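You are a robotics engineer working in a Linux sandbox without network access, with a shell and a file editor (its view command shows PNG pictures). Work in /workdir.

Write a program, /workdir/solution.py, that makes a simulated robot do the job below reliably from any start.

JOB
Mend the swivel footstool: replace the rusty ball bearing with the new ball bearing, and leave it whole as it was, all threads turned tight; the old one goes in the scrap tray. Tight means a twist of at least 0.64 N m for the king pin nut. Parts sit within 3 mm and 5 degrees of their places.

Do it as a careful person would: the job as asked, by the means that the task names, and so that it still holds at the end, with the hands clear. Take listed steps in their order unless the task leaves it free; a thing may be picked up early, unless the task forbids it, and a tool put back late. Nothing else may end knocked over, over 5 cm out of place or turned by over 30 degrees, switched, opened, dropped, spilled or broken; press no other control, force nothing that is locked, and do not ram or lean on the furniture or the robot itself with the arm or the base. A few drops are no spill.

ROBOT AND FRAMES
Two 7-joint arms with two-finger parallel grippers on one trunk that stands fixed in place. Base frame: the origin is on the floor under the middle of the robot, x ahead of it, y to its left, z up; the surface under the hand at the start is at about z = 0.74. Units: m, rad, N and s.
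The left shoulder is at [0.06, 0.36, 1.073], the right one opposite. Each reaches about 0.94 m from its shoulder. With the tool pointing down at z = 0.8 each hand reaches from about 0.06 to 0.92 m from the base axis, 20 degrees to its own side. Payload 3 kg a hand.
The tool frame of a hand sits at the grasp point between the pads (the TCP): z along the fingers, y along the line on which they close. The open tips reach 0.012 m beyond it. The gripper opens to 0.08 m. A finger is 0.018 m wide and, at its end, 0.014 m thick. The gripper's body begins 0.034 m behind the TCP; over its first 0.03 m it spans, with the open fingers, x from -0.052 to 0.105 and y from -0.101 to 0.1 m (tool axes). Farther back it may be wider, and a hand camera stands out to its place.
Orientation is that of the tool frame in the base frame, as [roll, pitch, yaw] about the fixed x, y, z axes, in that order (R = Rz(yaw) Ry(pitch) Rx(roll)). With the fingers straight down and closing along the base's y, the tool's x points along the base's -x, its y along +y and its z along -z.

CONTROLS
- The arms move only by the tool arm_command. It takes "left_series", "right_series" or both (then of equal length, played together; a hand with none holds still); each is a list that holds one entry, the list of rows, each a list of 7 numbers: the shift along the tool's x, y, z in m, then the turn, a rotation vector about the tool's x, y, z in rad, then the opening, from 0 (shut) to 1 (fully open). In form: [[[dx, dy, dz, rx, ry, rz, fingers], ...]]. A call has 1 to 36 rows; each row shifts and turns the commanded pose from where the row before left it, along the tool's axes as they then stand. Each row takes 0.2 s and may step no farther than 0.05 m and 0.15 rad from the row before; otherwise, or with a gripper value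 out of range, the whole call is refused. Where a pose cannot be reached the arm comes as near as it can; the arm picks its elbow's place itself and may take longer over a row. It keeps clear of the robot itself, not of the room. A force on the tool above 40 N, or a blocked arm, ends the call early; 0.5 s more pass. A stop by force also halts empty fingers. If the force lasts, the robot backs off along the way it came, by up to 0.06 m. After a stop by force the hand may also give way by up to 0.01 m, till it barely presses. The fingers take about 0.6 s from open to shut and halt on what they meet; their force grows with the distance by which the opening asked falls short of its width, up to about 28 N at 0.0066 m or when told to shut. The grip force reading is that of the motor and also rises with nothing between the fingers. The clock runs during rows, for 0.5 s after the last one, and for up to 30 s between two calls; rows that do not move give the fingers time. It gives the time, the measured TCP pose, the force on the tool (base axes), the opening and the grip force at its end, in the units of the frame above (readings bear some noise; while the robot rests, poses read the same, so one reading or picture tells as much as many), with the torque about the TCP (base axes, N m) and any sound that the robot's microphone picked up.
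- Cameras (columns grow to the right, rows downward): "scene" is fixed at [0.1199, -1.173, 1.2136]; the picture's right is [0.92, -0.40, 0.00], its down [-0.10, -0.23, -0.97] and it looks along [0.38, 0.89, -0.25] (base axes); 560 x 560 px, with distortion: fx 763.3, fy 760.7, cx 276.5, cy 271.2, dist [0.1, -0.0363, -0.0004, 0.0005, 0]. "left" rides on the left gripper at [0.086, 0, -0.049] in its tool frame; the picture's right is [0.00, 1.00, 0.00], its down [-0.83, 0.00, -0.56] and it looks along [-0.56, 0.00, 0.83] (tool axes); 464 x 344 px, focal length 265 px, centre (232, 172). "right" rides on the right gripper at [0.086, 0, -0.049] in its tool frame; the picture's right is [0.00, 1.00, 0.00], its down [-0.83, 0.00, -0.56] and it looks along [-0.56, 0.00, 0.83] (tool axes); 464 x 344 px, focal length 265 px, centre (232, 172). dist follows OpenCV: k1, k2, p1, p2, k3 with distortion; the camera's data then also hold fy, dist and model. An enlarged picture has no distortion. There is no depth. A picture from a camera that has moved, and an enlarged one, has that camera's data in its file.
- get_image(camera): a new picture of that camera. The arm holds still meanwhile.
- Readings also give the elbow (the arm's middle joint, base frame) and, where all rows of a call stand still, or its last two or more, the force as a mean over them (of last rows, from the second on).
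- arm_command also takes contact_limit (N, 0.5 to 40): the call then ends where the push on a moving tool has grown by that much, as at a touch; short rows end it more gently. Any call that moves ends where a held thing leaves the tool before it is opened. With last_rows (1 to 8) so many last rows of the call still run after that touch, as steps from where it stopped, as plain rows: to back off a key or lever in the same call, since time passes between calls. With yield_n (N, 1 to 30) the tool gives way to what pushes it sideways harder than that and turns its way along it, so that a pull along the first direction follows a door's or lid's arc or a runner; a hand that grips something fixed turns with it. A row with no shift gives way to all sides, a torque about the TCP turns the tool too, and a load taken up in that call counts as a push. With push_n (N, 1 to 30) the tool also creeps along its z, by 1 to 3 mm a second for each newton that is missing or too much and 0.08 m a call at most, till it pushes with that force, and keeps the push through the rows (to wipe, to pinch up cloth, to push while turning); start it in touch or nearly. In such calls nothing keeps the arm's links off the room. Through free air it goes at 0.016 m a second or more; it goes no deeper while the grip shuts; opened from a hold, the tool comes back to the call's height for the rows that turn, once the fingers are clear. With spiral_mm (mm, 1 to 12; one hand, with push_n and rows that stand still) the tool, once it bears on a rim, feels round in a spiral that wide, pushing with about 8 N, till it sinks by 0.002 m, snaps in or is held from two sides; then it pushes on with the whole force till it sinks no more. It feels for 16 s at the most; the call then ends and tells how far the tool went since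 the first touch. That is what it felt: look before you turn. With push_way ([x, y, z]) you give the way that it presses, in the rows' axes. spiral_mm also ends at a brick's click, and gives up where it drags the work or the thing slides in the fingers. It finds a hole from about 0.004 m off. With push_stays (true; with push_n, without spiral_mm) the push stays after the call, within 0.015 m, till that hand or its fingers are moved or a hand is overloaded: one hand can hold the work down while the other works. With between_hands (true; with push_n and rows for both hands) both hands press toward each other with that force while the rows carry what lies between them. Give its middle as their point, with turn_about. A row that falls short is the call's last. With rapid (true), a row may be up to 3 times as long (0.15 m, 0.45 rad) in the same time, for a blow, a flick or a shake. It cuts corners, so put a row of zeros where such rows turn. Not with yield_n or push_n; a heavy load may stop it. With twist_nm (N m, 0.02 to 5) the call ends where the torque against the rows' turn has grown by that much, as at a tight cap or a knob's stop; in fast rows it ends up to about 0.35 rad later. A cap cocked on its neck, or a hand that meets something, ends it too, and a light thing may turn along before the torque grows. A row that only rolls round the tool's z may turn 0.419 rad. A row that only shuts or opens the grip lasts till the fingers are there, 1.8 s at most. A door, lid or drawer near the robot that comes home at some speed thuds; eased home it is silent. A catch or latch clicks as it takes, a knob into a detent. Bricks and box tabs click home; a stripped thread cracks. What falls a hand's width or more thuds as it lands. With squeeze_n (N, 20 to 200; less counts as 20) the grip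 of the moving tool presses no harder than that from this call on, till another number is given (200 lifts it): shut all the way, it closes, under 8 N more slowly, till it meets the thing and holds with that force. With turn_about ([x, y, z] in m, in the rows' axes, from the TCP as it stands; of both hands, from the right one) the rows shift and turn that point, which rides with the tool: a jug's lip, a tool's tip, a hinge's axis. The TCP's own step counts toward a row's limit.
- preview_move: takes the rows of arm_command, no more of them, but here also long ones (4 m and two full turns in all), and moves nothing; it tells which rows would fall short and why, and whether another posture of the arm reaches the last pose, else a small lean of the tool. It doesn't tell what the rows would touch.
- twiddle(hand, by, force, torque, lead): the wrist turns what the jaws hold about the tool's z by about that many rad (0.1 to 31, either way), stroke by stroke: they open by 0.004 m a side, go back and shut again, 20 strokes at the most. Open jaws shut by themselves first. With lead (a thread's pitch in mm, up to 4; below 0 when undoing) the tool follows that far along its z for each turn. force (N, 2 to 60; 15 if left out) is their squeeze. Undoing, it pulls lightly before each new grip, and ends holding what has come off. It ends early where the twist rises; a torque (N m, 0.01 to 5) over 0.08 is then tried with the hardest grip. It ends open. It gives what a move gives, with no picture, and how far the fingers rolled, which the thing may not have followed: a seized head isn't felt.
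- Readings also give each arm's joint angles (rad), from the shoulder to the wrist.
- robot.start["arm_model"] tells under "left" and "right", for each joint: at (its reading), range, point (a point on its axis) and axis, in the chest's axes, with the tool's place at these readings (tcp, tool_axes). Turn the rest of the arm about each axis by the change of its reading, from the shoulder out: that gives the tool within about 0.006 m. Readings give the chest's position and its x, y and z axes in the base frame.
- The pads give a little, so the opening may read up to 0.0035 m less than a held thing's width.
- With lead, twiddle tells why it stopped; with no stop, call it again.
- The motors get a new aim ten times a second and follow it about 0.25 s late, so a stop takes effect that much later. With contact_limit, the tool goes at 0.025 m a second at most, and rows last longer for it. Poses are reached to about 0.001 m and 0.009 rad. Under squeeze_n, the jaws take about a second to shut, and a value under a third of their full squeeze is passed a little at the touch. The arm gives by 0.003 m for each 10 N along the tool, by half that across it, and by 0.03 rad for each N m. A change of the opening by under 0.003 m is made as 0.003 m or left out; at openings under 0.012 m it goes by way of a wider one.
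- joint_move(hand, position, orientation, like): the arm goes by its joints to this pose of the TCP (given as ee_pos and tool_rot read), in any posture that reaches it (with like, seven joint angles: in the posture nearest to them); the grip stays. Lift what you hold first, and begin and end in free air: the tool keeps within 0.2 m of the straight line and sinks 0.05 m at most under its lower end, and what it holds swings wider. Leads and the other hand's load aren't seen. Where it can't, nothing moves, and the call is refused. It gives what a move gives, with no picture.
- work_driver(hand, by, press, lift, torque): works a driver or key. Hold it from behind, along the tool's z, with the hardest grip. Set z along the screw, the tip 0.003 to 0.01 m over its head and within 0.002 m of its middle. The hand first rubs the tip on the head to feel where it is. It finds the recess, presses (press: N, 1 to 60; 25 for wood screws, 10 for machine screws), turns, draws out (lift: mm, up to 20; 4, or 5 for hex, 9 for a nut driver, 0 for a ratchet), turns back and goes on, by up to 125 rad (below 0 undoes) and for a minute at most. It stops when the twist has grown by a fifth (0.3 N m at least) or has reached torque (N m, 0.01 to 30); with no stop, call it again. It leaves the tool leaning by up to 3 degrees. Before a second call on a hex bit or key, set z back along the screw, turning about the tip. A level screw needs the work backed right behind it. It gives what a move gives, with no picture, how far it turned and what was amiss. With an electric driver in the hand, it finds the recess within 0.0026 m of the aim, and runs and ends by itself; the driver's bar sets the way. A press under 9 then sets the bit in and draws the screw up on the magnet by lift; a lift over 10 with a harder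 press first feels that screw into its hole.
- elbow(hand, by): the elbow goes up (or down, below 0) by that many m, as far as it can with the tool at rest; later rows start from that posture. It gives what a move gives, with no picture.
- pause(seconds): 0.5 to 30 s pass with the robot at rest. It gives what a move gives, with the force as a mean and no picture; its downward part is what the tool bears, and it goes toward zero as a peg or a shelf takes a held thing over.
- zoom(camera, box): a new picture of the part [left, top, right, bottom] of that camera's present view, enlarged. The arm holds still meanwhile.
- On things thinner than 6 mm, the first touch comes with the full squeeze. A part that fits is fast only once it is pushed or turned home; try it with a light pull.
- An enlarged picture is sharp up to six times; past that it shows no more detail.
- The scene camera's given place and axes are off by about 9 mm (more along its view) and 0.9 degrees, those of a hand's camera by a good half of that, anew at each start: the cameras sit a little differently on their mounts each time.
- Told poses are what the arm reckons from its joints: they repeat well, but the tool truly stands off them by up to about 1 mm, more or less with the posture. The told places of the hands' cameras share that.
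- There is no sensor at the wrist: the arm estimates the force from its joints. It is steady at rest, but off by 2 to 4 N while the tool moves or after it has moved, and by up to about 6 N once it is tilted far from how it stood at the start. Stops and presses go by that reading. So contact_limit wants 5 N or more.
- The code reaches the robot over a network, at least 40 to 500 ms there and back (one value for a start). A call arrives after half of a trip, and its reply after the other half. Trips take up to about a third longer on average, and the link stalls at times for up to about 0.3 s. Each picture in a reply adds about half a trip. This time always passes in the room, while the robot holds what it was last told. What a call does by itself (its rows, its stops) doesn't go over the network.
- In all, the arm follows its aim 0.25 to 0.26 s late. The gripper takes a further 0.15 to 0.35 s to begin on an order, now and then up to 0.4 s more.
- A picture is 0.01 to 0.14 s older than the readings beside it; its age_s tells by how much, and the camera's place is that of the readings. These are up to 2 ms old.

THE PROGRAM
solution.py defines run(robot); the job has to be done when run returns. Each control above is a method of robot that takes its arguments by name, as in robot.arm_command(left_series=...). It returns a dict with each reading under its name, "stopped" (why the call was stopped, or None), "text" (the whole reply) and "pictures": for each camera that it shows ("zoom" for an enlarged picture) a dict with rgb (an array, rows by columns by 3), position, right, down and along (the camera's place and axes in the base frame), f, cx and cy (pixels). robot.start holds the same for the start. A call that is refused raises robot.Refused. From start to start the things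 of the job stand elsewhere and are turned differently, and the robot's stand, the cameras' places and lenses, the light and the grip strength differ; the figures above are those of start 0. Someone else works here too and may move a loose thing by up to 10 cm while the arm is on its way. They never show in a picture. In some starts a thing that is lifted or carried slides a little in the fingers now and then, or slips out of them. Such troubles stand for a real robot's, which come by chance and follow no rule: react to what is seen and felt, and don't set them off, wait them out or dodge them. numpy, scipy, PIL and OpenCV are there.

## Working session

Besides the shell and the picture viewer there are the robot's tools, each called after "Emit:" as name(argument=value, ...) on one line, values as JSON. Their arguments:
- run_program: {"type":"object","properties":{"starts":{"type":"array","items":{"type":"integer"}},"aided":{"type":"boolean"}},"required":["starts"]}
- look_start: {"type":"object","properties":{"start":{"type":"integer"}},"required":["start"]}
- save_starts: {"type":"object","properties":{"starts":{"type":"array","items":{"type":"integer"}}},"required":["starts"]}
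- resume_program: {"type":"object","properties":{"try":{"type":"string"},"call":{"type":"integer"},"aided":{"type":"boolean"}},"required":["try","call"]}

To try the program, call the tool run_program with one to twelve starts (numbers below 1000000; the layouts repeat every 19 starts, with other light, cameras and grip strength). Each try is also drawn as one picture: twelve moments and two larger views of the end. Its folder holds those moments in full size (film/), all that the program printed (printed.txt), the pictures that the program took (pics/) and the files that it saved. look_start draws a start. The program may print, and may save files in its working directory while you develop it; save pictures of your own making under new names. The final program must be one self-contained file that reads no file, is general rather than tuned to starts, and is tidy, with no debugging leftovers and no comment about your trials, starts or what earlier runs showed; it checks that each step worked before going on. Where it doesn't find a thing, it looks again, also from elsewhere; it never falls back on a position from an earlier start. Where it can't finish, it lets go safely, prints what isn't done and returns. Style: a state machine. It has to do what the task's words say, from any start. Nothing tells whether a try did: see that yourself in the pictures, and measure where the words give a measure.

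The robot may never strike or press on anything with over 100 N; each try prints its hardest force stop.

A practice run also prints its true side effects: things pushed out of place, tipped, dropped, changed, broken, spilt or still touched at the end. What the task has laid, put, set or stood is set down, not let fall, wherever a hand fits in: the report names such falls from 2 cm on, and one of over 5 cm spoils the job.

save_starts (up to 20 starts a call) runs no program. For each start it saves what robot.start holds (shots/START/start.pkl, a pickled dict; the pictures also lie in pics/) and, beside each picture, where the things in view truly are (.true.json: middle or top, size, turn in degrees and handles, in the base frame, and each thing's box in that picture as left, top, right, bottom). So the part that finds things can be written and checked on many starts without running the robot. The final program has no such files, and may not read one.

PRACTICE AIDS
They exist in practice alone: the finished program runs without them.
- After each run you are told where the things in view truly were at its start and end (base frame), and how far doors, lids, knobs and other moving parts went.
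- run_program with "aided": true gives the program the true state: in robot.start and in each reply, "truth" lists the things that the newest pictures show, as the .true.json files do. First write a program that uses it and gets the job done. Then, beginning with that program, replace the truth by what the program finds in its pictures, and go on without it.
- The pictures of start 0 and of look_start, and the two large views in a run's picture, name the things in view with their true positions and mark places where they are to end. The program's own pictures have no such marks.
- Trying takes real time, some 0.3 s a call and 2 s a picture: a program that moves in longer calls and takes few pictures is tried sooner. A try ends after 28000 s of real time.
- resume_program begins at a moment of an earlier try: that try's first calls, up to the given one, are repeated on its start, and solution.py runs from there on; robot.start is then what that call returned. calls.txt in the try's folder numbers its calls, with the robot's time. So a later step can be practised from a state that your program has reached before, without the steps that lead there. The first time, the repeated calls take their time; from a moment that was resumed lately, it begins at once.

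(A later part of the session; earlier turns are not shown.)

```bash
cd /workdir && cat src/p5*.py
```

```text
# ---------------------------------------------------------------- finding and handling

PIN_TOP = 0.884
TIPS = 0.012
HAND_RADIUS = 0.115
HAND_OUTLINE = [(x, side * y, 0) for side in (-1, 1)
                for x, y in ((0.052, 0.03), (0.032, 0.1), (-0.032, 0.1), (-0.105, 0.03))]
SURE = 0.55

# How far a pose may stray from the expected one: along x, y, z, and about them.
UPRIGHT = [0.01, 0.01, 0.0001, 0.001, 0.001, 0.1]
LYING = [0.01, 0.01, 0.0015, 0.01, 0.01, 0.1]
ROUGHLY = [0.01, 0.01, 0.008, 0.02, 0.02, 0.1]
IN_HAND = [0.005, 0.001, 0.003, 0.01, 0.1, 0.03]


class Stuck(Exception):
    """The job cannot go on."""


class Bench:
    """The two arms, the things on the table, and the ways to find and move them."""

    def __init__(self, robot):
        self.robot = robot
        self.arms = []
        self.left, self.right = Arm(robot, "left", self.arms), Arm(robot, "right", self.arms)
        self.table = TableMap()
        self.stool = None
        self.lookouts = [(arm, pose(x, y, 1.08, 0, radians(pitch))) for arm, x, y, pitch in (
            (self.right, 0.48, -0.16, 34), (self.right, 0.68, -0.14, 26),
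            (self.left, 0.48, 0.36, 34), (self.left, 0.68, 0.28, 26))]

        self.seat = Thing("seat", SEAT, 0.046, 0.002, 2 * pi, [(0, 0.12)], seated=0.025, detail=SLOTS,
                          grips=[pose(z=-0.008, yaw=yaw) for yaw in (0, pi)], width=0.030, standoff=0.11)
        self.nut = Thing("nut", NUT, 0.0082, 0.0004, pi / 3, [(0, 0.04)], seated=0.0,
                         grips=[pose(z=0.005, yaw=pi / 6)], width=0.017, standoff=0.045)
        self.cross = Thing("cross", CROSS, 0.008, 0.0012, pi / 2, [(0, 0.095)], seated=-0.009, standoff=0.1,
                           grips=[pose(z=0.005, yaw=(k + 0.5) * pi / 2) for k in range(4)], width=0.052)
        self.ring = Thing("ring", RING, 0.009, 0.0007, 0, [(0, 0.057)], seated=-0.017,
                          grips=[pose(z=0.0042)], width=0.056)
        self.rusty, self.new = (Thing(name, BEARING, 0.009, 0.0007, 0, [(0, 0.054)], seated=-0.027,
                                      grips=[pose(z=0.0042)], width=0.050)
                                for name in ("rusty bearing", "new bearing"))
        self.spanner = Thing("spanner", SPANNER, 0.0064, 0.0015, 2 * pi,
                             [(0, 0.035), (-0.066, 0.045), (-0.13, 0.035), (-0.18, 0.03)], detail=JAW,
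                             grips=[pose(-0.066, -0.0023, 0.007, pi)], width=0.018, standoff=0.1)
        self.tray = Thing("tray", TRAY, 0.025, 0.0015, pi, [(0, 0.085)])
        self.pin = Thing("king pin", PIN, 0.0, 0.0003, 0, [(0, 0.12)], seated=0.0)
        self.base = Thing("base", FEET, 0.03, 0.002, pi / 2, [(0, 0.14)])
        self.things = [self.seat, self.nut, self.cross, self.ring, self.rusty, self.new, self.spanner, self.tray,
                       self.pin]

    # ---- getting about

    def other(self, arm):
        return self.right if arm is self.left else self.left

    def travel(self, arm, goal):
        """Goes up, across above everything on the table, and down to the goal."""
        height = max(goal[2, 3], 0.965 if self.seat.on_stool or arm.load is self.seat else 0.935)
        if distance(arm.aim, goal) > 0.03 or np.linalg.norm(to_twist(inverse(arm.aim) @ goal)[3:]) > 0.3:
            if arm.aim[2, 3] < height - 0.005:
                arm.go(raised(arm.aim, height - arm.aim[2, 3]))
            arm.go(raised(goal, height - goal[2, 3]))
            arm.aim = arm.pose
        if np.linalg.norm(to_twist(inverse(arm.aim) @ goal)) > 0.005 or (not arm.load and
                                                                         abs(arm.width - arm.opening) > 0.004):
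            arm.go(goal)
            arm.aim = arm.pose

    def park(self, arm):
        rest = pose(0.36, math.copysign(0.45, arm.shoulder[1]), 1.06)
        if distance(arm.aim, rest) > 0.02:
            self.travel(arm, rest)

    def use(self, arm, goal):
        """Brings an arm to the goal, with the other one out of its way."""
        self.park(self.other(arm))
        self.travel(arm, goal)

    def over(self, arm, point, height, roll=0.0):
        """The hand's pose straight over a point, with its wrist rolled this far from the middle."""
        return pose(*point[:2], point[2] + height, bearing_to(arm.shoulder, point) + roll)

    # ---- room on the table

    def lying(self, but=None):
        return [thing for thing in self.things if thing.place is not None and not thing.on_stool and thing is not but]

    def headroom(self, but=None):
        """The distance from points to whatever may stand tall enough to meet a lowered hand."""
        low = self.table.bare | self.table.low
        low &= ~self.table.within(self.stool[:3, 3], 0.115 if self.seat.on_stool else 0.09)
        if self.seat in self.lying(but):
            low &= ~self.table.under(self.seat)
        return self.table.clearance(low)

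    def easiest(self, arm, hands, thing=None):
        """The index of the hand pose that is in reach and has most room; None if none is in reach."""
        headroom = self.headroom(thing)
        costs = {}
        for index, hand in enumerate(hands):
            if arm.reaches(hand) and arm.reaches(raised(hand, max(0.0, 0.965 - hand[2, 3])), 0.71):
                room = headroom(transform(hand, HAND_OUTLINE)).min() if hand[2, 3] < TABLE + 0.08 else 1.0
                costs[index] = 40 * max(0.0, 0.04 - room) + 0.1 * abs(arm.roll(hand)) + 3 * tilt_of(hand)
        return min(costs, key=costs.get, default=None)

    def free_spot(self, thing, holder, taker):
        """A bare place on the table where one arm can lay the thing and another, or it, can take it up."""
        free = self.table.bare & ~self.table.within(self.stool[:3, 3], 0.15)
        for other in self.lying(thing):
            free &= ~self.table.under(other)
        space, headroom = self.table.clearance(free), self.headroom(thing)
        wish = self.stool[:2, 3] + [-0.05, 0.3] if holder is taker is self.left else np.array([0.46, 0.0])
        points = self.table.points[::3, ::3].reshape(-1, 3)
        points = points[(headroom(points) > HAND_RADIUS + 0.015) & (space(points) > 0.04)]
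        for point in points[np.argsort(np.linalg.norm(points[:, :2] - wish, axis=1))]:
            for roll in sorted(np.arange(-pi, pi, pi / 6), key=abs):
                laid = self.over(holder, point, 0.0, roll) @ holder.held
                place = pose(*laid[:2, 3], TABLE + thing.height, yaw_of(laid))
                if (all(space(transform(place, (x, 0, 0))) > radius + 0.01 for x, radius in thing.footprint)
                        and holder.reaches(place @ inverse(holder.held), 0.68, 0.3)
                        and any(taker.reaches(turned @ grip, 0.68, 0.5)
                                for turned in thing.alike(place) for grip in thing.grips)):
                    return place
        raise Stuck(f"there is no free place for the {thing.name}")

    # ---- looking

    def sight(self, arm, thing, guess, reach=0.01, span=0.08, spread=LYING, shape=None, heights=(0.0,), least=SURE):
        """Looks for the thing close to a guess, from where the hand is now."""
        shape = shape or thing.shape
        view = arm.look(surroundings(shape, guess, reach))
        cell = max(thing.cell, view.pixel_size(guess[:3, 3]))
        guesses = [guess @ pose(z=height, yaw=turn) for turn in thing.turns(cell, span) for height in heights]
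        found = locate(view, shape, guesses, reach, cell, spread)
        log("sight", arm.side, thing.name, fmt(found.place), "q%.2f" % found.quality, "off", np.round(1000 * (found.place - guess)[:3, 3], 1), DBG.true(thing.name))  #dbg
        return found if found.quality >= least and self.has_its_colour(thing, found) else None

    def has_its_colour(self, thing, found):
        """Tells the round parts apart: the old bearing is brown, the new one golden, the ring grey."""
        if thing not in (self.ring, self.rusty, self.new):
            return True
        view = found.edges.view
        face, around = (tint(view.sample(view.project(transform(found.place, arc(radius, 24)[0]))))
                        for radius in (22.5e-3, 0.045))
        red, blue = np.median(face, axis=0) - np.median(around, axis=0)
        brown = red > max(0.25, -0.8 * blue)
        log("tint", thing.name, "%.2f %.2f" % (red, blue))  #dbg
        return brown if thing is self.rusty else not brown and (blue < -0.12 if thing is self.new else blue > -0.4)

    def confirm(self, arm, thing):
        """Makes sure that the thing is still where it was, and notes its exact place."""
        found = self.sight(arm, thing, thing.place, 0.015)
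        if not found:
            thing.place, thing.last_seen = None, thing.place
            raise Setback(f"the {thing.name} is not where it was")
        thing.place = pose(*found.place[:3, 3], yaw_of(found.place if thing.period else thing.place))

    def scan(self, arm, thing):
        """Searches the camera's whole view for the thing, in enlarged tiles if it is small."""
        top = PIN_TOP + thing.seated if thing.on_stool else TABLE + thing.height
        width, height = arm.camera.size
        boxes = [None] if thing.cell > 0.0005 else [
            [int(value / 4) for value in (i * width, j * height, (i + 2) * width, (j + 2) * height)]
            for i in range(3) for j in range(3)]
        candidates = []
        for box in boxes:
            view = arm.look_into(box)
            eye = view.pose()
            ray = eye[:3, :3] @ [*((arm.camera.size / 2 - view.centre) / view.focal), 1]
            middle = eye[:3, 3] + ray * (top - eye[2, 3]) / ray[2]
            cell = 2.5 * thing.cell
            reach = 0.55 * width * view.pixel_size(middle)
            candidates += match(view, thing.shape, [pose(*middle, turn) for turn in thing.turns(cell)], reach, cell)
        tried = []
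        for score, guess in sorted(candidates, key=lambda candidate: -candidate[0]):
            if score < 0.3 or len(tried) == 4:
                break
            if not any(distance(guess, earlier) < 0.012 for earlier in tried):
                tried.append(guess)
                found = self.sight(arm, thing, guess, 0.012, 0.1, ROUGHLY)
                if found:
                    thing.place = pose(*found.place[:2, 3], top, yaw_of(found.place))
                    self.table.low |= self.table.under(thing, 0.09 if thing.on_stool else 0.01)
                    return True
        return False

    def search_stands(self, thing):
        """Places to search from: first round where the thing was last seen, then all over the table."""
        if thing.last_seen is not None:
            room = self.table.clearance(self.table.bare | self.table.low)
            for shift in ((0, 0), (-0.14, 0), (0, 0.2), (0, -0.2), (0.14, 0)):
                target = np.r_[thing.last_seen[:2, 3] + shift, 1.03]
                arm = min(self.arms, key=lambda arm: np.linalg.norm(target - arm.shoulder) + 0.2 * bool(arm.load))
                for point in np.linspace(target, (0.5, 0.1, 1.03), 10):
                    stand = self.over(arm, point, 0.0) @ pose(pitch=radians(24))
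                    if room(point) > HAND_RADIUS and arm.reaches(stand):
                        yield arm, stand
                        break
        for shift in ((0, 0), (-0.03, 0.1), (-0.03, -0.1)):
            yield from ((arm, pose(*shift) @ lookout) for arm, lookout in self.lookouts)

    def search(self, thing):
        """Searches for a thing whose place is not known."""
        for arm, stand in self.search_stands(thing):
            if not arm.load:
                arm.opening = arm.FULL_OPENING
            self.use(arm, stand)
            if self.scan(arm, thing):
                return
        raise Stuck(f"the {thing.name} is nowhere to be seen")

    def calibrate(self, arm, thing, shape, stands, height_spread):
        """Finds how the camera sits on the hand, from views of one thing taken from all round it."""
        camera, edge_sets, place = arm.camera, [], thing.place
        spread = [0.05, 0.05, height_spread, 0.003, 0.003, 0.2]
        reach, heights = (0.004, (0.0,)) if camera.calibrated else (0.02, (-0.007, 0.0, 0.007))
        for roll, back, height in stands:
            middle = transform(place, shape.points.mean(0) * [1, 1, 0])
            hand = self.over(arm, middle, height, radians(roll)) @ pose(back)
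            if arm.reaches(hand):
                arm.go(hand) if edge_sets else self.use(arm, hand)
                found = self.sight(arm, thing, place, reach, 0.04, ROUGHLY, shape, heights)
                if found:
                    edge_sets.append(found.edges)
                    for softness in (30, 8, 2):
                        place = solve(edge_sets, place, thing.place, spread, softness, camera)
        if len(edge_sets) >= 4:
            edge_sets = [find_edges(edges.view, shape, place, thing.cell) for edges in edge_sets]
            place = solve(edge_sets, place, thing.place, spread, 1.0, camera)
        log("calibrated", arm.side, camera.mount * 1000, fmt(place), [round(float(e.quality), 2) for e in edge_sets])  #dbg
        if len(edge_sets) < 4 or np.median([edges.quality for edges in edge_sets]) < 0.35:
            camera.mount = camera.expected_mount
            thing.place, thing.last_seen = None, thing.place
            raise Setback(f"the views of the {thing.name} do not agree")
        camera.calibrated, camera.expected_mount = True, camera.mount
        camera.mount_spread = np.array([0.001] * 3 + [0.004] * 3)
        thing.place = level(place)

    def sight_load(self, arm):
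        """The pose of the thing in hand, in the hand's frame, or None if it is not to be seen."""
        thing = arm.load
        shape = carried(thing.detail, arm.held)
        view = arm.look(surroundings(shape, arm.pose, 0.006))
        cell = min(thing.cell, 0.0007)
        for drops, pitches in (((0.0,), (0,)), ((0.002, 0.0, -0.002, -0.004, -0.006), range(-24, 25, 4))):
            guesses = [view.hand @ pose(z=drop, pitch=radians(pitch)) for drop in drops for pitch in pitches]
            found = locate(view, shape, guesses, 0.007, cell, IN_HAND, 1 if len(guesses) == 1 else 8)
            if found.quality > 0.8:
                break
        slide = inverse(view.hand) @ found.place
        log("grip", thing.name, fmt(slide @ arm.held), "q%.2f" % found.quality, "slide", np.round(1000 * slide[:3, 3], 1), "%.1f°" % math.degrees(to_twist(slide)[4]), "w", arm.width, DBG.true(thing.name))  #dbg
        return slide @ arm.held if found.quality >= 0.4 else None

    def check_grip(self, arm):
        """Notes how the thing sits in the fingers, since it may have slid; tells whether it was seen."""
        held = self.sight_load(arm)
        if held is not None:
            arm.held = held
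            if arm.load is not self.spanner:
                arm.midline = float(np.clip(held[1, 3], -0.003, 0.003))
        return held is not None

    # ---- taking and laying down

    def plan_grip(self, arm, thing, goals=None, leans=(0,)):
        """The thing's pose and the grip on it with which the arm takes it best, and reaches the goals."""
        options = []
        for lean in leans:
            for grip in thing.grips:
                grip = grip @ pose(pitch=-radians(lean))
                if all(arm.reaches(goal @ grip) for goal in goals or ()):
                    options += [(place, grip) for place in thing.alike(thing.place)]
        best = self.easiest(arm, [place @ grip for place, grip in options], thing)
        return None if best is None else options[best]

    def take(self, arm, thing, place, grip):
        """Looks at the thing once more from right above, and grips it."""
        arm.opening = min(thing.width + 0.018, arm.FULL_OPENING)
        self.use(arm, raised(place @ grip, thing.standoff))
        thing.place = place
        self.confirm(arm, thing)
        hand = arm.gripping(thing.place, grip)
        arm.settle(raised(hand, 0.025 if thing is self.seat else thing.height + 0.005), 0.0007)
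        self.lower_fingers(arm, thing, hand)
        held = inverse(arm.pose) @ thing.place
        arm.set_fingers(0.0)
        log("closed on", thing.name, arm.width, arm.squeeze, fmt(held), arm.force)  #dbg
        if not -0.004 < arm.width - thing.width < 0.005:
            arm.set_fingers(thing.width + 0.018)
            arm.go(raised(arm.aim, 0.04))
            raise Setback(f"the fingers missed the {thing.name}")
        arm.load, arm.held, arm.taken = thing, held, held
        if thing.home is None:
            thing.home = thing.place

    def lower_fingers(self, arm, thing, hand):
        """Lowers the open fingers round the thing; over the table they feel for it and stop just short."""
        bottom = hand[2, 3] - (0.0 if thing.on_stool or thing is self.seat else 0.006)
        for _ in range(2):
            touched = arm.feel_to(bottom, 6.0, 0.0012)
            if not touched or arm.pose[2, 3] < hand[2, 3] + 0.002:
                log("lowered", touched, "%.1f" % (1000 * (arm.pose[2, 3] - hand[2, 3])))  #dbg
                if touched:
                    arm.go(raised(arm.pose, 0.0012))
                return
        arm.go(raised(arm.aim, 0.04))
        raise Setback(f"the fingers came down on top of the {thing.name}")

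    def lift(self, arm):
        """Draws the thing just gripped straight up, off the table or the king pin."""
        thing = arm.load
        top = arm.pose[2, 3] + 0.025 + (max(0.0, thing.height - thing.seated) if thing.on_stool else 0.0)
        for _ in range(4):
            if not arm.feel_to(top, 15.0, 0.004):
                thing.place, thing.on_stool = None, False
                return
        arm.go(raised(thing.place @ inverse(arm.held), 0.001), 0.002)
        self.release(arm)
        raise Setback(f"the {thing.name} does not come away")

    def release(self, arm):
        """Opens the fingers and draws the hand up to where it sees the thing."""
        thing, arm.load = arm.load, None
        thing.place = level(arm.pose @ arm.held)
        arm.set_fingers(thing.width + 0.012)
        arm.go(raised(arm.aim, 0.02), 0.007)
        arm.go(raised(arm.aim, thing.standoff - 0.02))

    def set_down(self, arm, place):
        """Lays the thing in hand at the place, lowering it until it is borne."""
        thing = arm.load
        self.use(arm, raised(place @ inverse(arm.held), 0.04))
        self.check_grip(arm)
        hand = place @ inverse(arm.held)
        arm.go(raised(hand, 0.012))
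        for _ in range(3):
            touched = arm.feel_to(hand[2, 3] - 0.012, 6.0, 0.0015)
            if not touched or arm.pose[2, 3] < hand[2, 3] + 0.003:
                break
        log("set down", thing.name, touched, "%.1f" % (1000 * (arm.pose[2, 3] - hand[2, 3])), fmt(place))  #dbg
        if not touched or arm.pose[2, 3] > hand[2, 3] + 0.009:
            self.table.bare &= ~self.table.within(place[:3, 3], 0.06)
            arm.go(raised(hand, 0.04))
            raise Setback(f"the {thing.name} finds no rest there")
        self.release(arm)
        thing.place[2, 3] = place[2, 3]
        self.confirm(arm, thing)

    def put_aside(self, arm, taker=None):
        self.set_down(arm, self.free_spot(arm.load, arm, taker or arm))

    def carrier(self, thing, places):
        """An arm that can lay the thing at one of the places, and the first such place."""
        for arm in sorted(self.arms, key=lambda arm: arm.load is not thing):
            grips = [inverse(arm.held)] if arm.load is thing else thing.grips
            for place in places:
                if any(arm.reaches(place @ grip) and arm.reaches(raised(place @ grip, 0.2)) for grip in grips):
                    return arm, place
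        raise Stuck(f"the place for the {thing.name} is out of reach")

    def fetch(self, arm, thing, goals=None, lift=True):
        """Gets the thing into this hand; from out of its reach it comes by way of a nearer spot."""
        for _ in range(10):
            holder = next((holder for holder in self.arms if holder.load is thing), None)
            if holder is arm and tilt_of(arm.taken) < radians(3) and all(
                    arm.reaches(goal @ inverse(arm.held), 0.71, 0.05) for goal in goals or ()):
                return
            if holder:
                self.put_aside(holder, arm)
            elif arm.load:
                self.put_aside(arm)
            elif thing.place is None:
                self.search(thing)
            else:
                taker, place, grip = self.plan_taking(arm, thing, goals)
                if not taker.camera.calibrated:
                    self.calibrate(taker, thing, thing.shape, [(0, -0.02, 0.26), (-50, 0.0, 0.2), (30, 0.0, 0.2),
                                   (90, 0.02, 0.2), (150, 0.04, 0.2), (60, 0.0, 0.27)], 0.0005)
                    continue
                self.take(taker, thing, place, grip)
                if lift:
                    self.lift(taker)
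        raise Setback(f"the {thing.name} has not come to hand")

    def plan_taking(self, arm, thing, goals):
        """Which hand takes the thing up and how: this one if it can, upright rather than leaning."""
        for taker, its_goals, leans in ((arm, goals, (0,)), (self.other(arm), None, (0,)),
                                        (arm, None, (0, 10, 18)), (self.other(arm), None, (10, 18))):
            plan = self.plan_grip(taker, thing, its_goals, leans)
            if plan:
                return taker, *plan
        raise Stuck(f"the {thing.name} is out of reach")
```

```bash
cd /workdir && cat src/p6*.py
```

```text
# ---------------------------------------------------------------- the job

PITCH = 0.0015
PRESS, PRESS_RADIUS = 32.0, 0.08
TRAY_FLOOR = 0.004
TIGHT = 1.1


class Job(Bench):
    """The states of the job. Each does its step, checks it and names the next one."""

    def __init__(self, robot):
        super().__init__(robot)
        self.interrupted = None
        self.setbacks = 0
        self.seat_yaw = self.seat_on_base = None
        self.nut_tight = False

    # ---- the stool

    def over_pin(self, height, roll=0.0):
        return self.over(self.left, self.stool[:3, 3], height, roll)

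    def seat_of(self, thing, yaw=0.0):
        """The pose of a part in its place on the stool."""
        return pose(*self.stool[:2, 3], self.stool[2, 3] + thing.seated, yaw)

    def is_seated(self, thing):
        return thing.on_stool and abs(thing.place[2, 3] - self.seat_of(thing)[2, 3]) < 0.0022

    def follow_stool(self, axis):
        """Notes where the king pin, with all that is on it, now stands."""
        self.stool[:2, 3] = axis[:2, 3]
        for thing in self.things:
            if thing.on_stool and thing.place is not None:
                thing.place[:2, 3] = axis[:2, 3]

    def sight_axis(self, thing, height=0.0, spread=UPRIGHT, heights=(0.0,)):
        """Finds the king pin, or the nut at about this height on it, from where the left hand is."""
        guess = raised(self.seat_of(thing), height)
        for reach in (0.004, 0.02):
            found = self.sight(self.left, thing, guess, reach, None, spread, None, heights)
            if found:
                thing.place = level(found.place)
                self.follow_stool(thing.place)
                return thing.place
        thing.place, thing.last_seen = None, guess
        raise Setback(f"the {thing.name} is not where it was")

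    def sight_cross(self):
        arm, cross = self.left, self.cross
        self.use(arm, self.over_pin(0.1))
        guess = self.seat_of(cross, yaw_of(cross.place))
        found = self.sight(arm, cross, guess, 0.006, 0.1) or self.sight(arm, cross, guess, 0.03, pi / 4)
        if not found:
            cross.place, cross.last_seen = None, guess
            raise Setback("the cross is not where it was")
        cross.place = level(found.place)

    def base_yaw(self):
        """How the base's feet are turned, taken within an eighth of a turn of how the seat stood."""
        arm = self.left
        guess = pose(*self.stool[:2, 3], TABLE + self.base.height, self.seat_yaw)
        for roll in (0.0, -1.0):
            self.use(arm, self.over_pin(0.15, roll) @ pose(-0.04))
            found = self.sight(arm, self.base, guess, 0.004, pi / 4, least=0.3)
            if found:
                return yaw_of(found.place)
        raise Setback("the base's feet are not to be seen")

    def working_yaw(self):
        """The swivel's turn at which an arm of the cross points at the right shoulder."""
        return self.seat_yaw + wrap(bearing_to(self.stool[:3, 3], self.right.shoulder) - self.seat_yaw, pi / 2)

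    # ---- states: taking stock

    def survey(self):
        """Maps the table and finds the stool, the spanner, the new bearing and the tray."""
        self.seat.on_stool = True
        for arm, lookout in self.lookouts:
            self.use(arm, lookout)
            for opening in (0.0, arm.FULL_OPENING):
                arm.set_fingers(opening)
                self.table.add(arm.look())
            if lookout[0, 3] > 0.6:
                for thing in [self.seat] if arm is self.left else [self.spanner, self.new, self.tray]:
                    if thing.place is None:
                        self.scan(arm, thing)
        for thing in (self.seat, self.new, self.spanner, self.tray):
            if thing.place is None:
                self.search(thing)
        return self.study_seat

    def study_seat(self):
        """Tells the seat's two ends apart by the corners of its slots, and calibrates the left camera on them."""
        seat, arm = self.seat, self.left
        self.use(arm, self.over(arm, seat.place[:3, 3], 0.17) @ pose(-0.02))
        view = arm.look(surroundings(SLOTS, seat.place, 0.02))
        fits = [locate(view, SLOTS, [seat.place @ pose(z=height, yaw=way + turn) for turn in (-0.08, 0, 0.08)
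                                     for height in (-0.006, 0.006)], 0.02, 0.0012, ROUGHLY) for way in (0, pi)]
        log("seat ways", [(fmt(f.place), round(float(f.quality), 2)) for f in fits])  #dbg
        best = max(fits, key=lambda fit: fit.quality)
        if best.quality < SURE:
            seat.place, seat.last_seen = None, seat.place
            raise Setback("the seat is not where it was")
        seat.place = pose(*best.place[:2, 3], seat.place[2, 3], yaw_of(best.place))
        self.calibrate(arm, seat, SLOTS, [(0, -0.02, 0.17), (-70, 0.0, 0.08), (-150, 0.0, 0.08),
                                          (-100, -0.02, 0.17), (20, 0.0, 0.08), (95, 0.0, 0.08)], 0.0005)
        self.stool = raised(seat.place, -seat.seated)
        self.seat_yaw = yaw_of(seat.place)
        return self.lift_seat

    # ---- states: taking the stool apart

    def lift_seat(self):
        """Swivels the seat so that the cross will be at hand, lifts it off and lays it aside."""
        seat, arm = self.seat, self.left
        if seat.on_stool and not arm.load:
            swivelled = self.seat_of(seat, self.working_yaw())
            self.fetch(arm, seat, [swivelled], lift=False)
            arm.go(swivelled @ inverse(self.seat_of(seat, yaw_of(seat.place))) @ arm.aim)
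            seat.place = level(arm.pose @ arm.held)
        if seat.on_stool:
            self.lift(arm)
        if arm.load:
            self.put_aside(arm)
        for thing in (self.nut, self.cross, self.ring, self.rusty, self.pin):
            thing.on_stool, thing.place = True, self.seat_of(thing, self.working_yaw())
        return self.study_nut

    def study_nut(self):
        """Feels the height of the nut, and refines the camera's mount on its sharp edges."""
        arm, nut = self.left, self.nut
        self.seat_on_base = self.seat_yaw - self.base_yaw()
        arm.opening = 0.006
        self.use(arm, self.over_pin(0.05))
        self.sight_axis(nut, 0.0, LYING, (-0.002, 0.0, 0.002))
        arm.go(self.over_pin(TIPS + 0.008))
        touched = arm.feel((0, 0, -0.016), 6.0, 0.0015)
        felt = arm.pose[2, 3] - TIPS
        log("nut felt at", felt, "seen at", nut.place[2, 3])  #dbg
        arm.go(self.over_pin(0.05))
        if not touched or abs(felt - nut.place[2, 3]) > 0.004:
            raise Setback("the nut is not felt where it is seen")
        nut.place[2, 3] = felt
        arm.opening = 0.05
        self.calibrate(arm, nut, NUT, [(0, 0.0, 0.03), (-90, 0.0, 0.03), (-180, 0.0, 0.03), (-150, 0.055, 0.03),
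                                       (-60, 0.0, 0.13), (30, 0.055, 0.03), (90, 0.0, 0.03)], 0.0001)
        self.stool[2, 3] = nut.place[2, 3]
        self.follow_stool(nut.place)
        return self.loosen_nut

    def loosen_nut(self):
        """Works the spanner until the nut turns freely."""
        if self.work_spanner(radians(45), 3.0) > 0.4:
            self.count_setback("the nut is still tight", 0.3)
            return self.loosen_nut
        return self.unscrew_nut

    def unscrew_nut(self):
        """Spins the loosened nut off with the fingers and lays it aside."""
        arm, nut = self.left, self.nut
        if arm.load is self.spanner:
            self.put_aside(arm)
        if nut.on_stool and not arm.load:
            before = self.fingers_round_nut(0.003)
            self.twiddle(-8.0 if before < 0.001 else -16.0)
            if arm.squeeze < 5 or abs(arm.width - nut.width) > 0.004:
                arm.go(raised(arm.aim, 0.02), 0.005)
                if self.nut_height(before + 0.002) > before + 0.001:
                    return self.unscrew_nut
                self.count_setback("the nut does not follow the fingers")
                return self.loosen_nut if before < 0.001 else self.unscrew_nut
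            arm.load, arm.opening = nut, 0.0
            arm.held = arm.taken = pose(y=arm.midline) @ inverse(nut.grips[0])
        if nut.on_stool:
            self.lift(arm)
        if arm.load:
            self.put_aside(arm)
        return self.strip_pin

    def strip_pin(self):
        """Takes the cross, the ring and the rusty bearing off the king pin, one at a time."""
        arm = self.left
        if not arm.load:
            thing = next((thing for thing in (self.cross, self.ring, self.rusty) if thing.on_stool), None)
            if thing is None:
                return self.scrap_bearing
            self.fetch(arm, thing)
        if arm.load is self.rusty:
            return self.scrap_bearing
        self.put_aside(arm)
        return self.strip_pin

    def tray_places(self):
        """Places on the tray's floor, turned so that the fingers open along its length."""
        floor = raised(self.tray.place, TRAY_FLOOR + self.rusty.height - self.tray.height)
        return [floor @ pose(yaw=way + turn) for turn in (0, -0.3, 0.3) for way in (-pi / 2, pi / 2)]

    def is_scrapped(self):
        rusty, tray = self.rusty, self.tray
        return (rusty.place is not None and tray.place is not None and not rusty.on_stool
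                and (np.abs(inverse(tray.place) @ rusty.place)[:2, 3] < (0.036, 0.026)).all())

    def scrap_bearing(self):
        """Lays the rusty bearing in the scrap tray."""
        if self.is_scrapped():
            return self.stack_pin
        arm, place = self.carrier(self.rusty, self.tray_places())
        self.fetch(arm, self.rusty)
        self.use(arm, raised(place @ inverse(arm.held), 0.13))
        self.confirm(arm, self.tray)
        self.set_down(*self.carrier(self.rusty, self.tray_places()))
        return self.scrap_bearing

    # ---- states: putting it together

    def stack_pin(self):
        """Puts the new bearing, the ring and the cross on the king pin, one at a time."""
        arm = self.left
        thing = next((thing for thing in (self.new, self.ring, self.cross) if not self.is_seated(thing)), None)
        if thing is None:
            return self.start_nut
        if thing is self.cross:
            yaw = yaw_of(thing.home)
            self.fetch(arm, thing, [self.seat_of(thing, yaw)])
        else:
            self.fetch(arm, thing)
            yaw = yaw_of(self.over_pin(0.0) @ arm.held)
        self.line_up(yaw)
        self.lower_into_place(self.seat_of(thing, yaw), thing.height - thing.seated)
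        self.release(arm)
        thing.on_stool = True
        self.confirm(arm, thing)
        if not self.is_seated(thing):
            raise Setback(f"the {thing.name} does not sit in its place")
        return self.stack_pin

    def line_up(self, yaw):
        """Brings the part in hand over the king pin, and looks at both."""
        arm = self.left
        self.use(arm, pose(*self.stool[:2, 3], self.stool[2, 3] + 0.06, yaw) @ inverse(arm.held))
        if not self.check_grip(arm) or tilt_of(arm.held) > radians(8):
            self.put_aside(arm)
            raise Setback("the part sits badly in the fingers")
        self.sight_axis(self.pin)

    def lower_into_place(self, place, depth):
        """Lowers the part in hand by this depth, over the king pin or into the cross's holes."""
        arm = self.left
        hand = place @ inverse(arm.held)
        arm.go(raised(hand, depth + 0.01))
        arm.settle(raised(hand, depth + 0.003))
        spirals = [3.0, 5.0]
        for _ in range(8):
            before = arm.pose[2, 3]
            touched = arm.feel_to(hand[2, 3] - 0.007, 8.0)
            blocked = before - arm.pose[2, 3] < 0.0006
            log("inserted", touched, np.round(1000 * (arm.pose - hand)[:3, 3], 1), arm.force)  #dbg
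            if touched and arm.pose[2, 3] < hand[2, 3] + (0.003 if blocked else 0.0015):
                return
            if not touched or (blocked and not spirals):
                break
            if blocked:
                arm.play([arm.aim] * 2, push_n=8.0, spiral_mm=spirals.pop(0))
                arm.aim = arm.pose
                log("spiral", fmt(arm.pose), DBG.reply["stopped"])  #dbg
        arm.go(raised(arm.aim, hand[2, 3] + depth + 0.01 - arm.pose[2, 3]), 0.004)
        raise Setback(f"the {arm.load.name} does not go into its place")

    def start_nut(self):
        """Sets the nut on the king pin and turns it until the thread holds it."""
        arm, nut = self.left, self.nut
        if nut.on_stool:
            return self.run_nut_down
        self.fetch(arm, nut)
        yaw = yaw_of(self.over_pin(0.0, radians(105)) @ arm.held)
        self.line_up(yaw)
        hand = raised(self.seat_of(nut, yaw), nut.height) @ inverse(arm.held)
        arm.go(raised(hand, 0.01))
        arm.settle(raised(hand, 0.003))
        touched = arm.feel_to(hand[2, 3] - 0.007)
        log("nut on pin", touched, np.round(1000 * (arm.pose - hand)[:3, 3], 1), arm.force)  #dbg
        if touched:
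            start = arm.aim @ arm.held
            log("turning", fmt(start))  #dbg
            arm.play([raised(start @ pose(yaw=-angle), -0.002 - PITCH * angle / (2 * pi)) @ inverse(arm.held)
                      for angle in np.linspace(0, radians(300), 40)])
            log("turned", fmt(arm.pose @ arm.held), arm.force, arm.torque)  #dbg
            arm.go(arm.pose)
        if not touched or not arm.feel((0, 0, 0.005), 6.0, 0.001):
            arm.go(raised(arm.aim, 0.02))
            raise Setback("the thread has not taken the nut")
        log("pulled", fmt(arm.pose @ arm.held))  #dbg
        self.release(arm)
        nut.on_stool = True
        return self.run_nut_down

    def run_nut_down(self):
        """Spins the nut down with the fingers until it sits."""
        arm, nut = self.left, self.nut
        before = self.fingers_round_nut(0.0)
        stopped = self.twiddle(min(16.0, 2 * pi * max(before, 0.0) / PITCH + 2.0), torque=0.15)
        arm.go(raised(arm.aim, 0.02), 0.005)
        after = self.nut_height(max(0.0, before - 0.003))
        if stopped and after < 0.001:
            return self.tighten_nut
        if after > before - 0.0005:
            self.count_setback("the nut does not go down")
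        return self.run_nut_down

    def tighten_nut(self):
        """Works the spanner until the twist is well over what is asked."""
        if self.work_spanner(radians(-50), TIGHT) < TIGHT:
            self.count_setback("the nut is not yet tight", 0.3)
            return self.tighten_nut
        self.nut_tight = True
        return self.return_spanner

    def return_spanner(self):
        spanner = self.spanner
        if spanner.place is not None and distance(spanner.place, spanner.home) < 0.025 and abs(
                wrap(yaw_of(spanner.place) - yaw_of(spanner.home))) < radians(12):
            return self.fit_seat
        home = pose(*spanner.home[:2, 3], TABLE + spanner.height, yaw_of(spanner.home))
        arm, place = self.carrier(spanner, [home])
        self.fetch(arm, spanner, [place])
        self.set_down(arm, place)
        return self.return_spanner

    def fit_seat(self):
        """Lowers the seat's pegs into the cross, and swivels it back to how it stood."""
        arm, seat = self.left, self.seat
        if self.is_seated(seat) and arm.load is None:
            return self.swivel_seat
        if arm.load is None and not seat.on_stool:
            self.seat_yaw = self.base_yaw() + self.seat_on_base
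            self.sight_cross()
        yaw = self.seat_yaw + wrap(yaw_of(self.cross.place) - self.seat_yaw, pi / 2)
        place = raised(self.cross.place, seat.seated - self.cross.seated)
        place = pose(*place[:2, 3], self.seat_of(seat)[2, 3], yaw)
        self.fetch(arm, seat, [place, self.seat_of(seat, self.seat_yaw)])
        self.use(arm, raised(place @ inverse(arm.held), 0.04))
        self.check_grip(arm)
        try:
            self.lower_into_place(place, 0.012)
        except Lost:
            raise
        except Setback:
            self.put_aside(arm)
            raise
        seat.place, seat.on_stool = level(arm.pose @ arm.held), True
        return self.swivel_seat

    def swivel_seat(self):
        arm, seat = self.left, self.seat
        turned = self.seat_of(seat, self.seat_yaw)
        if arm.load or abs(wrap(yaw_of(seat.place) - self.seat_yaw)) > radians(2.5):
            self.fetch(arm, seat, [turned], lift=False)
            turn = turned @ inverse(self.seat_of(seat, yaw_of(seat.place)))
            arm.go(turn @ arm.aim)
            self.release(arm)
            self.confirm(arm, seat)
            return self.fit_seat
        return self.finish

    def finish(self):
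        for arm in self.arms:
            self.park(arm)
        print("The footstool is mended.")
        return None

    # ---- the spanner

    def steadying_pose(self):
        """Where the right hand's fingertips rest on the cross."""
        arm, cross = self.right, self.cross.place
        toward = bearing_to(cross[:3, 3], arm.shoulder)
        way = toward + wrap(yaw_of(cross) - toward, pi / 2)
        point = transform(pose(*cross[:3, 3], way), (PRESS_RADIUS, 0, 0.015))
        hands = [self.over(arm, point, 0.0) @ pose(pitch=-radians(lean)) for lean in (38, 45, 52)]
        return next((hand for hand in hands if arm.stretch(hand) < 0.69), hands[-1])

    def spanner_hand(self, side, swing=0.0, back=0.0, up=0.0):
        """The hand's pose with the jaw on one of the nut's six sides, swung round it, drawn back or lifted."""
        jaw = self.nut.place @ pose(z=up, yaw=pi / 6 + side * pi / 3 + swing) @ pose(-back)
        return jaw @ pose(yaw=-JAW_TURN) @ pose(pitch=radians(1.5)) @ inverse(self.left.held)

    def plan_stroke(self, swing):
        """The side of the nut to work from, and how much of the swing the arms allow from there.

        A stroke is best when it is long enough, and pushes the stool along the steadied arm of the cross.
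        """
        arm, nut = self.left, self.nut.place[:3, 3]
        steadied = bearing_to(nut, self.steadying_pose()[:3, 3])

        def handle(side, angle):
            return wrap(bearing_to(nut, self.spanner_hand(side, angle)[:3, 3]) - steadied - pi)

        def possible(side, angle):
            return -radians(65) < handle(side, angle) < radians(82) and all(
                arm.reaches(self.spanner_hand(side, angle, back), 0.71, 0.06) for back in (0.0, 0.024))

        strokes = []
        for side in range(6):
            angles = list(takewhile(lambda angle: possible(side, angle), np.linspace(0, swing, 21)))
            if len(angles) > 5:
                strokes.append((min(len(angles), 14), abs(handle(side, angles[5])), side, angles[-1]))
        log("strokes", [(s[0], round(math.degrees(handle(s[2], 0))), round(math.degrees(s[3]))) for s in strokes])  #dbg
        if not strokes:
            raise Stuck("the spanner cannot be brought to the nut")
        return max(strokes)[2:]

    def sight_nut(self):
        return self.sight_axis(self.nut, self.nut.place[2, 3] - self.stool[2, 3], LYING)

    def ready_spanner(self, swing):
        """Brings the spanner's jaw over the nut; gives the side to work from and the swing that it allows."""
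        arm = self.left
        if arm.load is None:
            self.sight_cross()
        self.fetch(arm, self.spanner)
        _checkpoint(self)  #dbg
        self.use(arm, self.spanner_hand(self.plan_stroke(swing)[0], up=0.03))
        if not self.check_grip(arm) or tilt_of(arm.held) > radians(12):
            self.put_aside(arm)
            raise Setback("the spanner sits badly in the fingers")
        self.sight_nut()
        return self.plan_stroke(swing)

    def seat_jaw(self, side):
        """Slides the jaw onto the nut, weaving a little so that its tips find the flats."""
        arm = self.left
        self.travel(arm, self.spanner_hand(side, 0, 0.024, 0.015))
        self.check_grip(arm)
        arm.settle(self.spanner_hand(side, 0, 0.024, 0.004), 0.001)
        arm.settle(self.spanner_hand(side, 0, 0.022), 0.0005)
        ahead = (self.spanner_hand(side) - self.spanner_hand(side, 0, 1.0))[:3, 3]
        across = np.cross([0, 0, 1], ahead)

        def missing():
            return (self.spanner_hand(side) - arm.pose)[:3, 3] @ ahead

        for sway in (0.0012, 0.002, 0.0025):
            start, rest = arm.aim, missing() - 0.011
            arm.play([pose(*(ahead * rest * k / 20 + across * sway * math.sin(k * pi / 2))) @ start
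                      for k in range(1, 21)], contact_limit=10.0)
            log("weave %.1f" % (1000 * missing()), arm.force)  #dbg
            if missing() < 0.0135:
                break
            arm.settle(self.spanner_hand(side, 0, 0.021), 0.0005)
        for _ in range(2):
            if missing() > 0.0015:
                arm.feel(ahead * (missing() - 0.0003), 8.0)
        log("jaw in %.1f" % (1000 * missing()), arm.force)  #dbg

    def jaw_on_nut(self):
        """Tells whether the picture shows the nut well inside the jaw, and square with it."""
        arm = self.left
        held = self.sight_load(arm)
        if held is None:
            return False
        jaw = inverse(self.sight_nut()) @ arm.pose @ held @ pose(yaw=JAW_TURN)
        log("jaw offset", 1000 * jaw[:3, 3], "turn %.1f" % math.degrees(wrap(yaw_of(jaw) - pi / 6, pi / 3)))  #dbg
        return (np.linalg.norm(jaw[:2, 3]) < 0.0035 and abs(jaw[2, 3]) < 0.005
                and abs(wrap(yaw_of(jaw) - pi / 6, pi / 3)) < radians(8))

    def draw_jaw(self):
        arm = self.left
        jaw = level(arm.pose @ arm.held) @ pose(yaw=JAW_TURN)
        arm.go(pose(*(-0.008 * jaw[:3, 0])) @ raised(arm.aim, 0.002), 0.003)
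        arm.go(raised(arm.aim, 0.03), 0.005)

    def steady_stool(self, swing):
        """Presses on the cross with the right hand, down and against the push that the spanner will give."""
        arm, hand = self.right, self.steadying_pose()
        arm.opening = 0.005
        self.travel(arm, pose(*(-0.08 * level(hand)[:3, 0])) @ raised(hand, 0.07))
        arm.go(raised(hand, 0.008))
        for _ in range(2):
            touched = arm.feel_to(hand[2, 3] - 0.008)
            if arm.pose[2, 3] < hand[2, 3] + 0.003:
                break
        log("steady", touched, fmt(arm.pose), fmt(hand), arm.stretch(hand))  #dbg
        if not touched:
            raise Setback("the right hand missed the cross")
        axis = self.nut.place[:3, 3]
        outward = pose(yaw=bearing_to(axis, hand[:3, 3]))[:3, 0]
        push = pose(yaw=bearing_to(axis, self.left.pose[:3, 3]) + math.copysign(pi / 2, swing) + swing / 4)[:3, 0]
        wanted = np.r_[arm.force[:2], PRESS] + 9.0 * (push @ outward) * outward
        for _ in range(3):
            lack = wanted - arm.force
            arm.go(pose(*(-(lack @ outward) * outward / 3000 - [0, 0, lack[2] / 1700])) @ arm.aim, 0.002)
            log("press", arm.force, wanted, fmt(arm.pose), fmt(arm.aim))  #dbg

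    def leave_stool(self):
        arm = self.right
        if self.stool is not None and distance(arm.pose, self.stool) < 0.12 and tilt_of(arm.pose) > radians(30):
            arm.go(raised(arm.pose, 0.01), 0.004)
            arm.go(pose(*(-0.08 * level(arm.aim)[:3, 0])) @ raised(arm.aim, 0.06))

    def swing_spanner(self, swing, limit):
        """Swings the spanner round the nut and eases off again; gives the twist at the stroke's end.

        The stroke ends early where the twist reaches the limit, or the shank prises the fingers apart.
        """
        arm, axis = self.left, pose(*self.nut.place[:3, 3])
        start, way = arm.aim, np.sign(swing)
        arm.play([start] * 2)
        force, torque, width = arm.force, arm.torque, arm.width
        twists, angle = [0.0], 0.0
        widths = []  #dbg
        while angle < abs(swing) and np.mean(twists[-2:]) < limit and arm.width < width + 0.003:
            angle = min(abs(swing), angle + (0.03 if twists[-1] > limit - 0.4 else 0.06))
            if arm.play([axis @ pose(yaw=way * angle) @ inverse(axis) @ start]):
                raise Setback("the spanner's stroke was stopped")
            moment = arm.torque - torque + np.cross(arm.pose[:3, 3] - axis[:3, 3], arm.force - force)
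            twists.append(-way * moment[2])
            widths.append(1000 * (arm.width - width))  #dbg
        log("twists", np.array(twists), "to %.1f°" % math.degrees(angle), "right", self.right.force, "widths", np.array(widths))  #dbg
        eased = axis @ pose(yaw=-way * 0.025 * max(twists[-1], 0.5)) @ inverse(axis) @ arm.pose
        arm.go(eased @ pose(yaw=-way * (arm.width - width) / self.spanner.width), 0.003)
        log("eased", arm.width, arm.force - force, arm.torque - torque)  #dbg
        return np.mean(twists[-2:])

    def work_spanner(self, swing, limit):
        """One stroke of the spanner on the steadied stool; gives the twist at its end."""
        side, allowed = self.ready_spanner(swing)
        try:
            self.seat_jaw(side)
            if not self.jaw_on_nut():
                raise Setback("the jaw did not go onto the nut")
            self.steady_stool(swing)
            twist = self.swing_spanner(allowed, limit)
            if not self.jaw_on_nut():
                raise Setback("the jaw came off the nut")
        finally:
            self.leave_stool()
            if self.left.load:
                self.draw_jaw()
        return twist

    # ---- the nut between the fingers

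    def twiddle(self, turn, **options):
        arm = self.left
        reply = self.robot.twiddle(hand=arm.side, by=turn, lead=math.copysign(PITCH * 1000, turn), force=20, **options)
        arm.take_reply(reply)
        arm.aim, arm.opening = arm.pose, arm.width
        log("twiddle", turn, fmt(arm.pose), arm.width, arm.squeeze, reply["stopped"], reply.get("fingers rolled"), reply.get("strokes"))  #dbg
        return reply["stopped"]

    def nut_height(self, expected):
        """Measures how far the nut stands over its seat on the king pin."""
        arm, nut = self.left, self.nut
        arm.opening = nut.width + 0.012
        self.use(arm, self.over_pin(0.045))
        return self.sight_axis(nut, expected, LYING, np.arange(-0.004, 0.0041, 0.002))[2, 3] - self.stool[2, 3]

    def fingers_round_nut(self, deeper):
        """Lowers the open fingers round the nut, deeper if there is room; gives its height over its seat."""
        arm, nut = self.left, self.nut
        height = self.nut_height(nut.place[2, 3] - self.stool[2, 3])
        hand = raised(arm.gripping(*self.plan_grip(arm, nut)), -np.clip(height, 0.0, deeper))
        arm.settle(raised(hand, 0.013))
        self.lower_fingers(arm, nut, hand)
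        return height

    # ---- states: when things go wrong

    def count_setback(self, reason, weight=1.0):
        log("SETBACK", reason)  #dbg
        self.setbacks += weight
        if self.setbacks > 12:
            raise Stuck(reason)

    def recover(self):
        """Takes empty hands clear, finds what has gone missing, and goes back to the interrupted state."""
        self.leave_stool()
        for arm in self.arms:
            if not arm.load and arm.pose[2, 3] < 0.93:
                arm.set_fingers(max(arm.opening, arm.width + 0.012))
                arm.go(raised(arm.aim, 0.03), 0.008)
        for thing in self.things:
            if thing.place is None and thing.last_seen is not None and all(arm.load is not thing for arm in self.arms):
                if not self.lies_on_stool(thing):
                    self.search(thing)
                    if thing.on_stool and self.stool is not None:
                        self.follow_stool(thing.place)
        return self.interrupted

    def lies_on_stool(self, thing):
        """Looks whether a part that went missing over the stool has come to rest on it."""
        if self.stool is None or thing.seated is None or distance(thing.last_seen, self.stool) > 0.05:
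            return False
        arm = self.left
        if not arm.load:
            arm.opening = arm.FULL_OPENING
        self.use(arm, self.over_pin(thing.seated + thing.standoff + 0.04))
        found = self.sight(arm, thing, self.seat_of(thing), 0.012, None, ROUGHLY, None, (0.0, 0.004, 0.008, 0.012))
        if found and distance(found.place, self.stool) < 0.015:
            thing.place, thing.on_stool = level(found.place), True
        return thing.place is not None

    def give_up(self, reason):
        """Lays down what is in hand, takes the hands clear and tells what is not done."""
        for arm in self.arms:
            for step in (self.put_aside, self.park):
                try:
                    if arm.load or step == self.park:
                        step(arm)
                except (Setback, Stuck, self.robot.Refused):
                    pass
        steps = {"the rusty bearing is not in the tray": self.is_scrapped(),
                 "the new bearing is not in the stool": self.new.on_stool,
                 "the nut is not tightened": self.nut_tight,
                 "the seat is not back on": self.nut_tight and self.seat.on_stool}
        print(f"Stopped, since {reason}. Not done:", "; ".join(text for text, done in steps.items() if not done))


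def run(robot):
    job = Job(robot)
    DBG.job = job  #dbg
    state = job.survey
    state = _resume(job, state)  #dbg
    try:
        while state:
            _state(job, state)  #dbg
            try:
                state = state()
            except (Setback, robot.Refused) as setback:
                job.count_setback(setback)
                if state != job.recover:
                    job.interrupted, state = state, job.recover
    except Stuck as reason:
        log("STUCK", reason)  #dbg
        job.give_up(reason)
```

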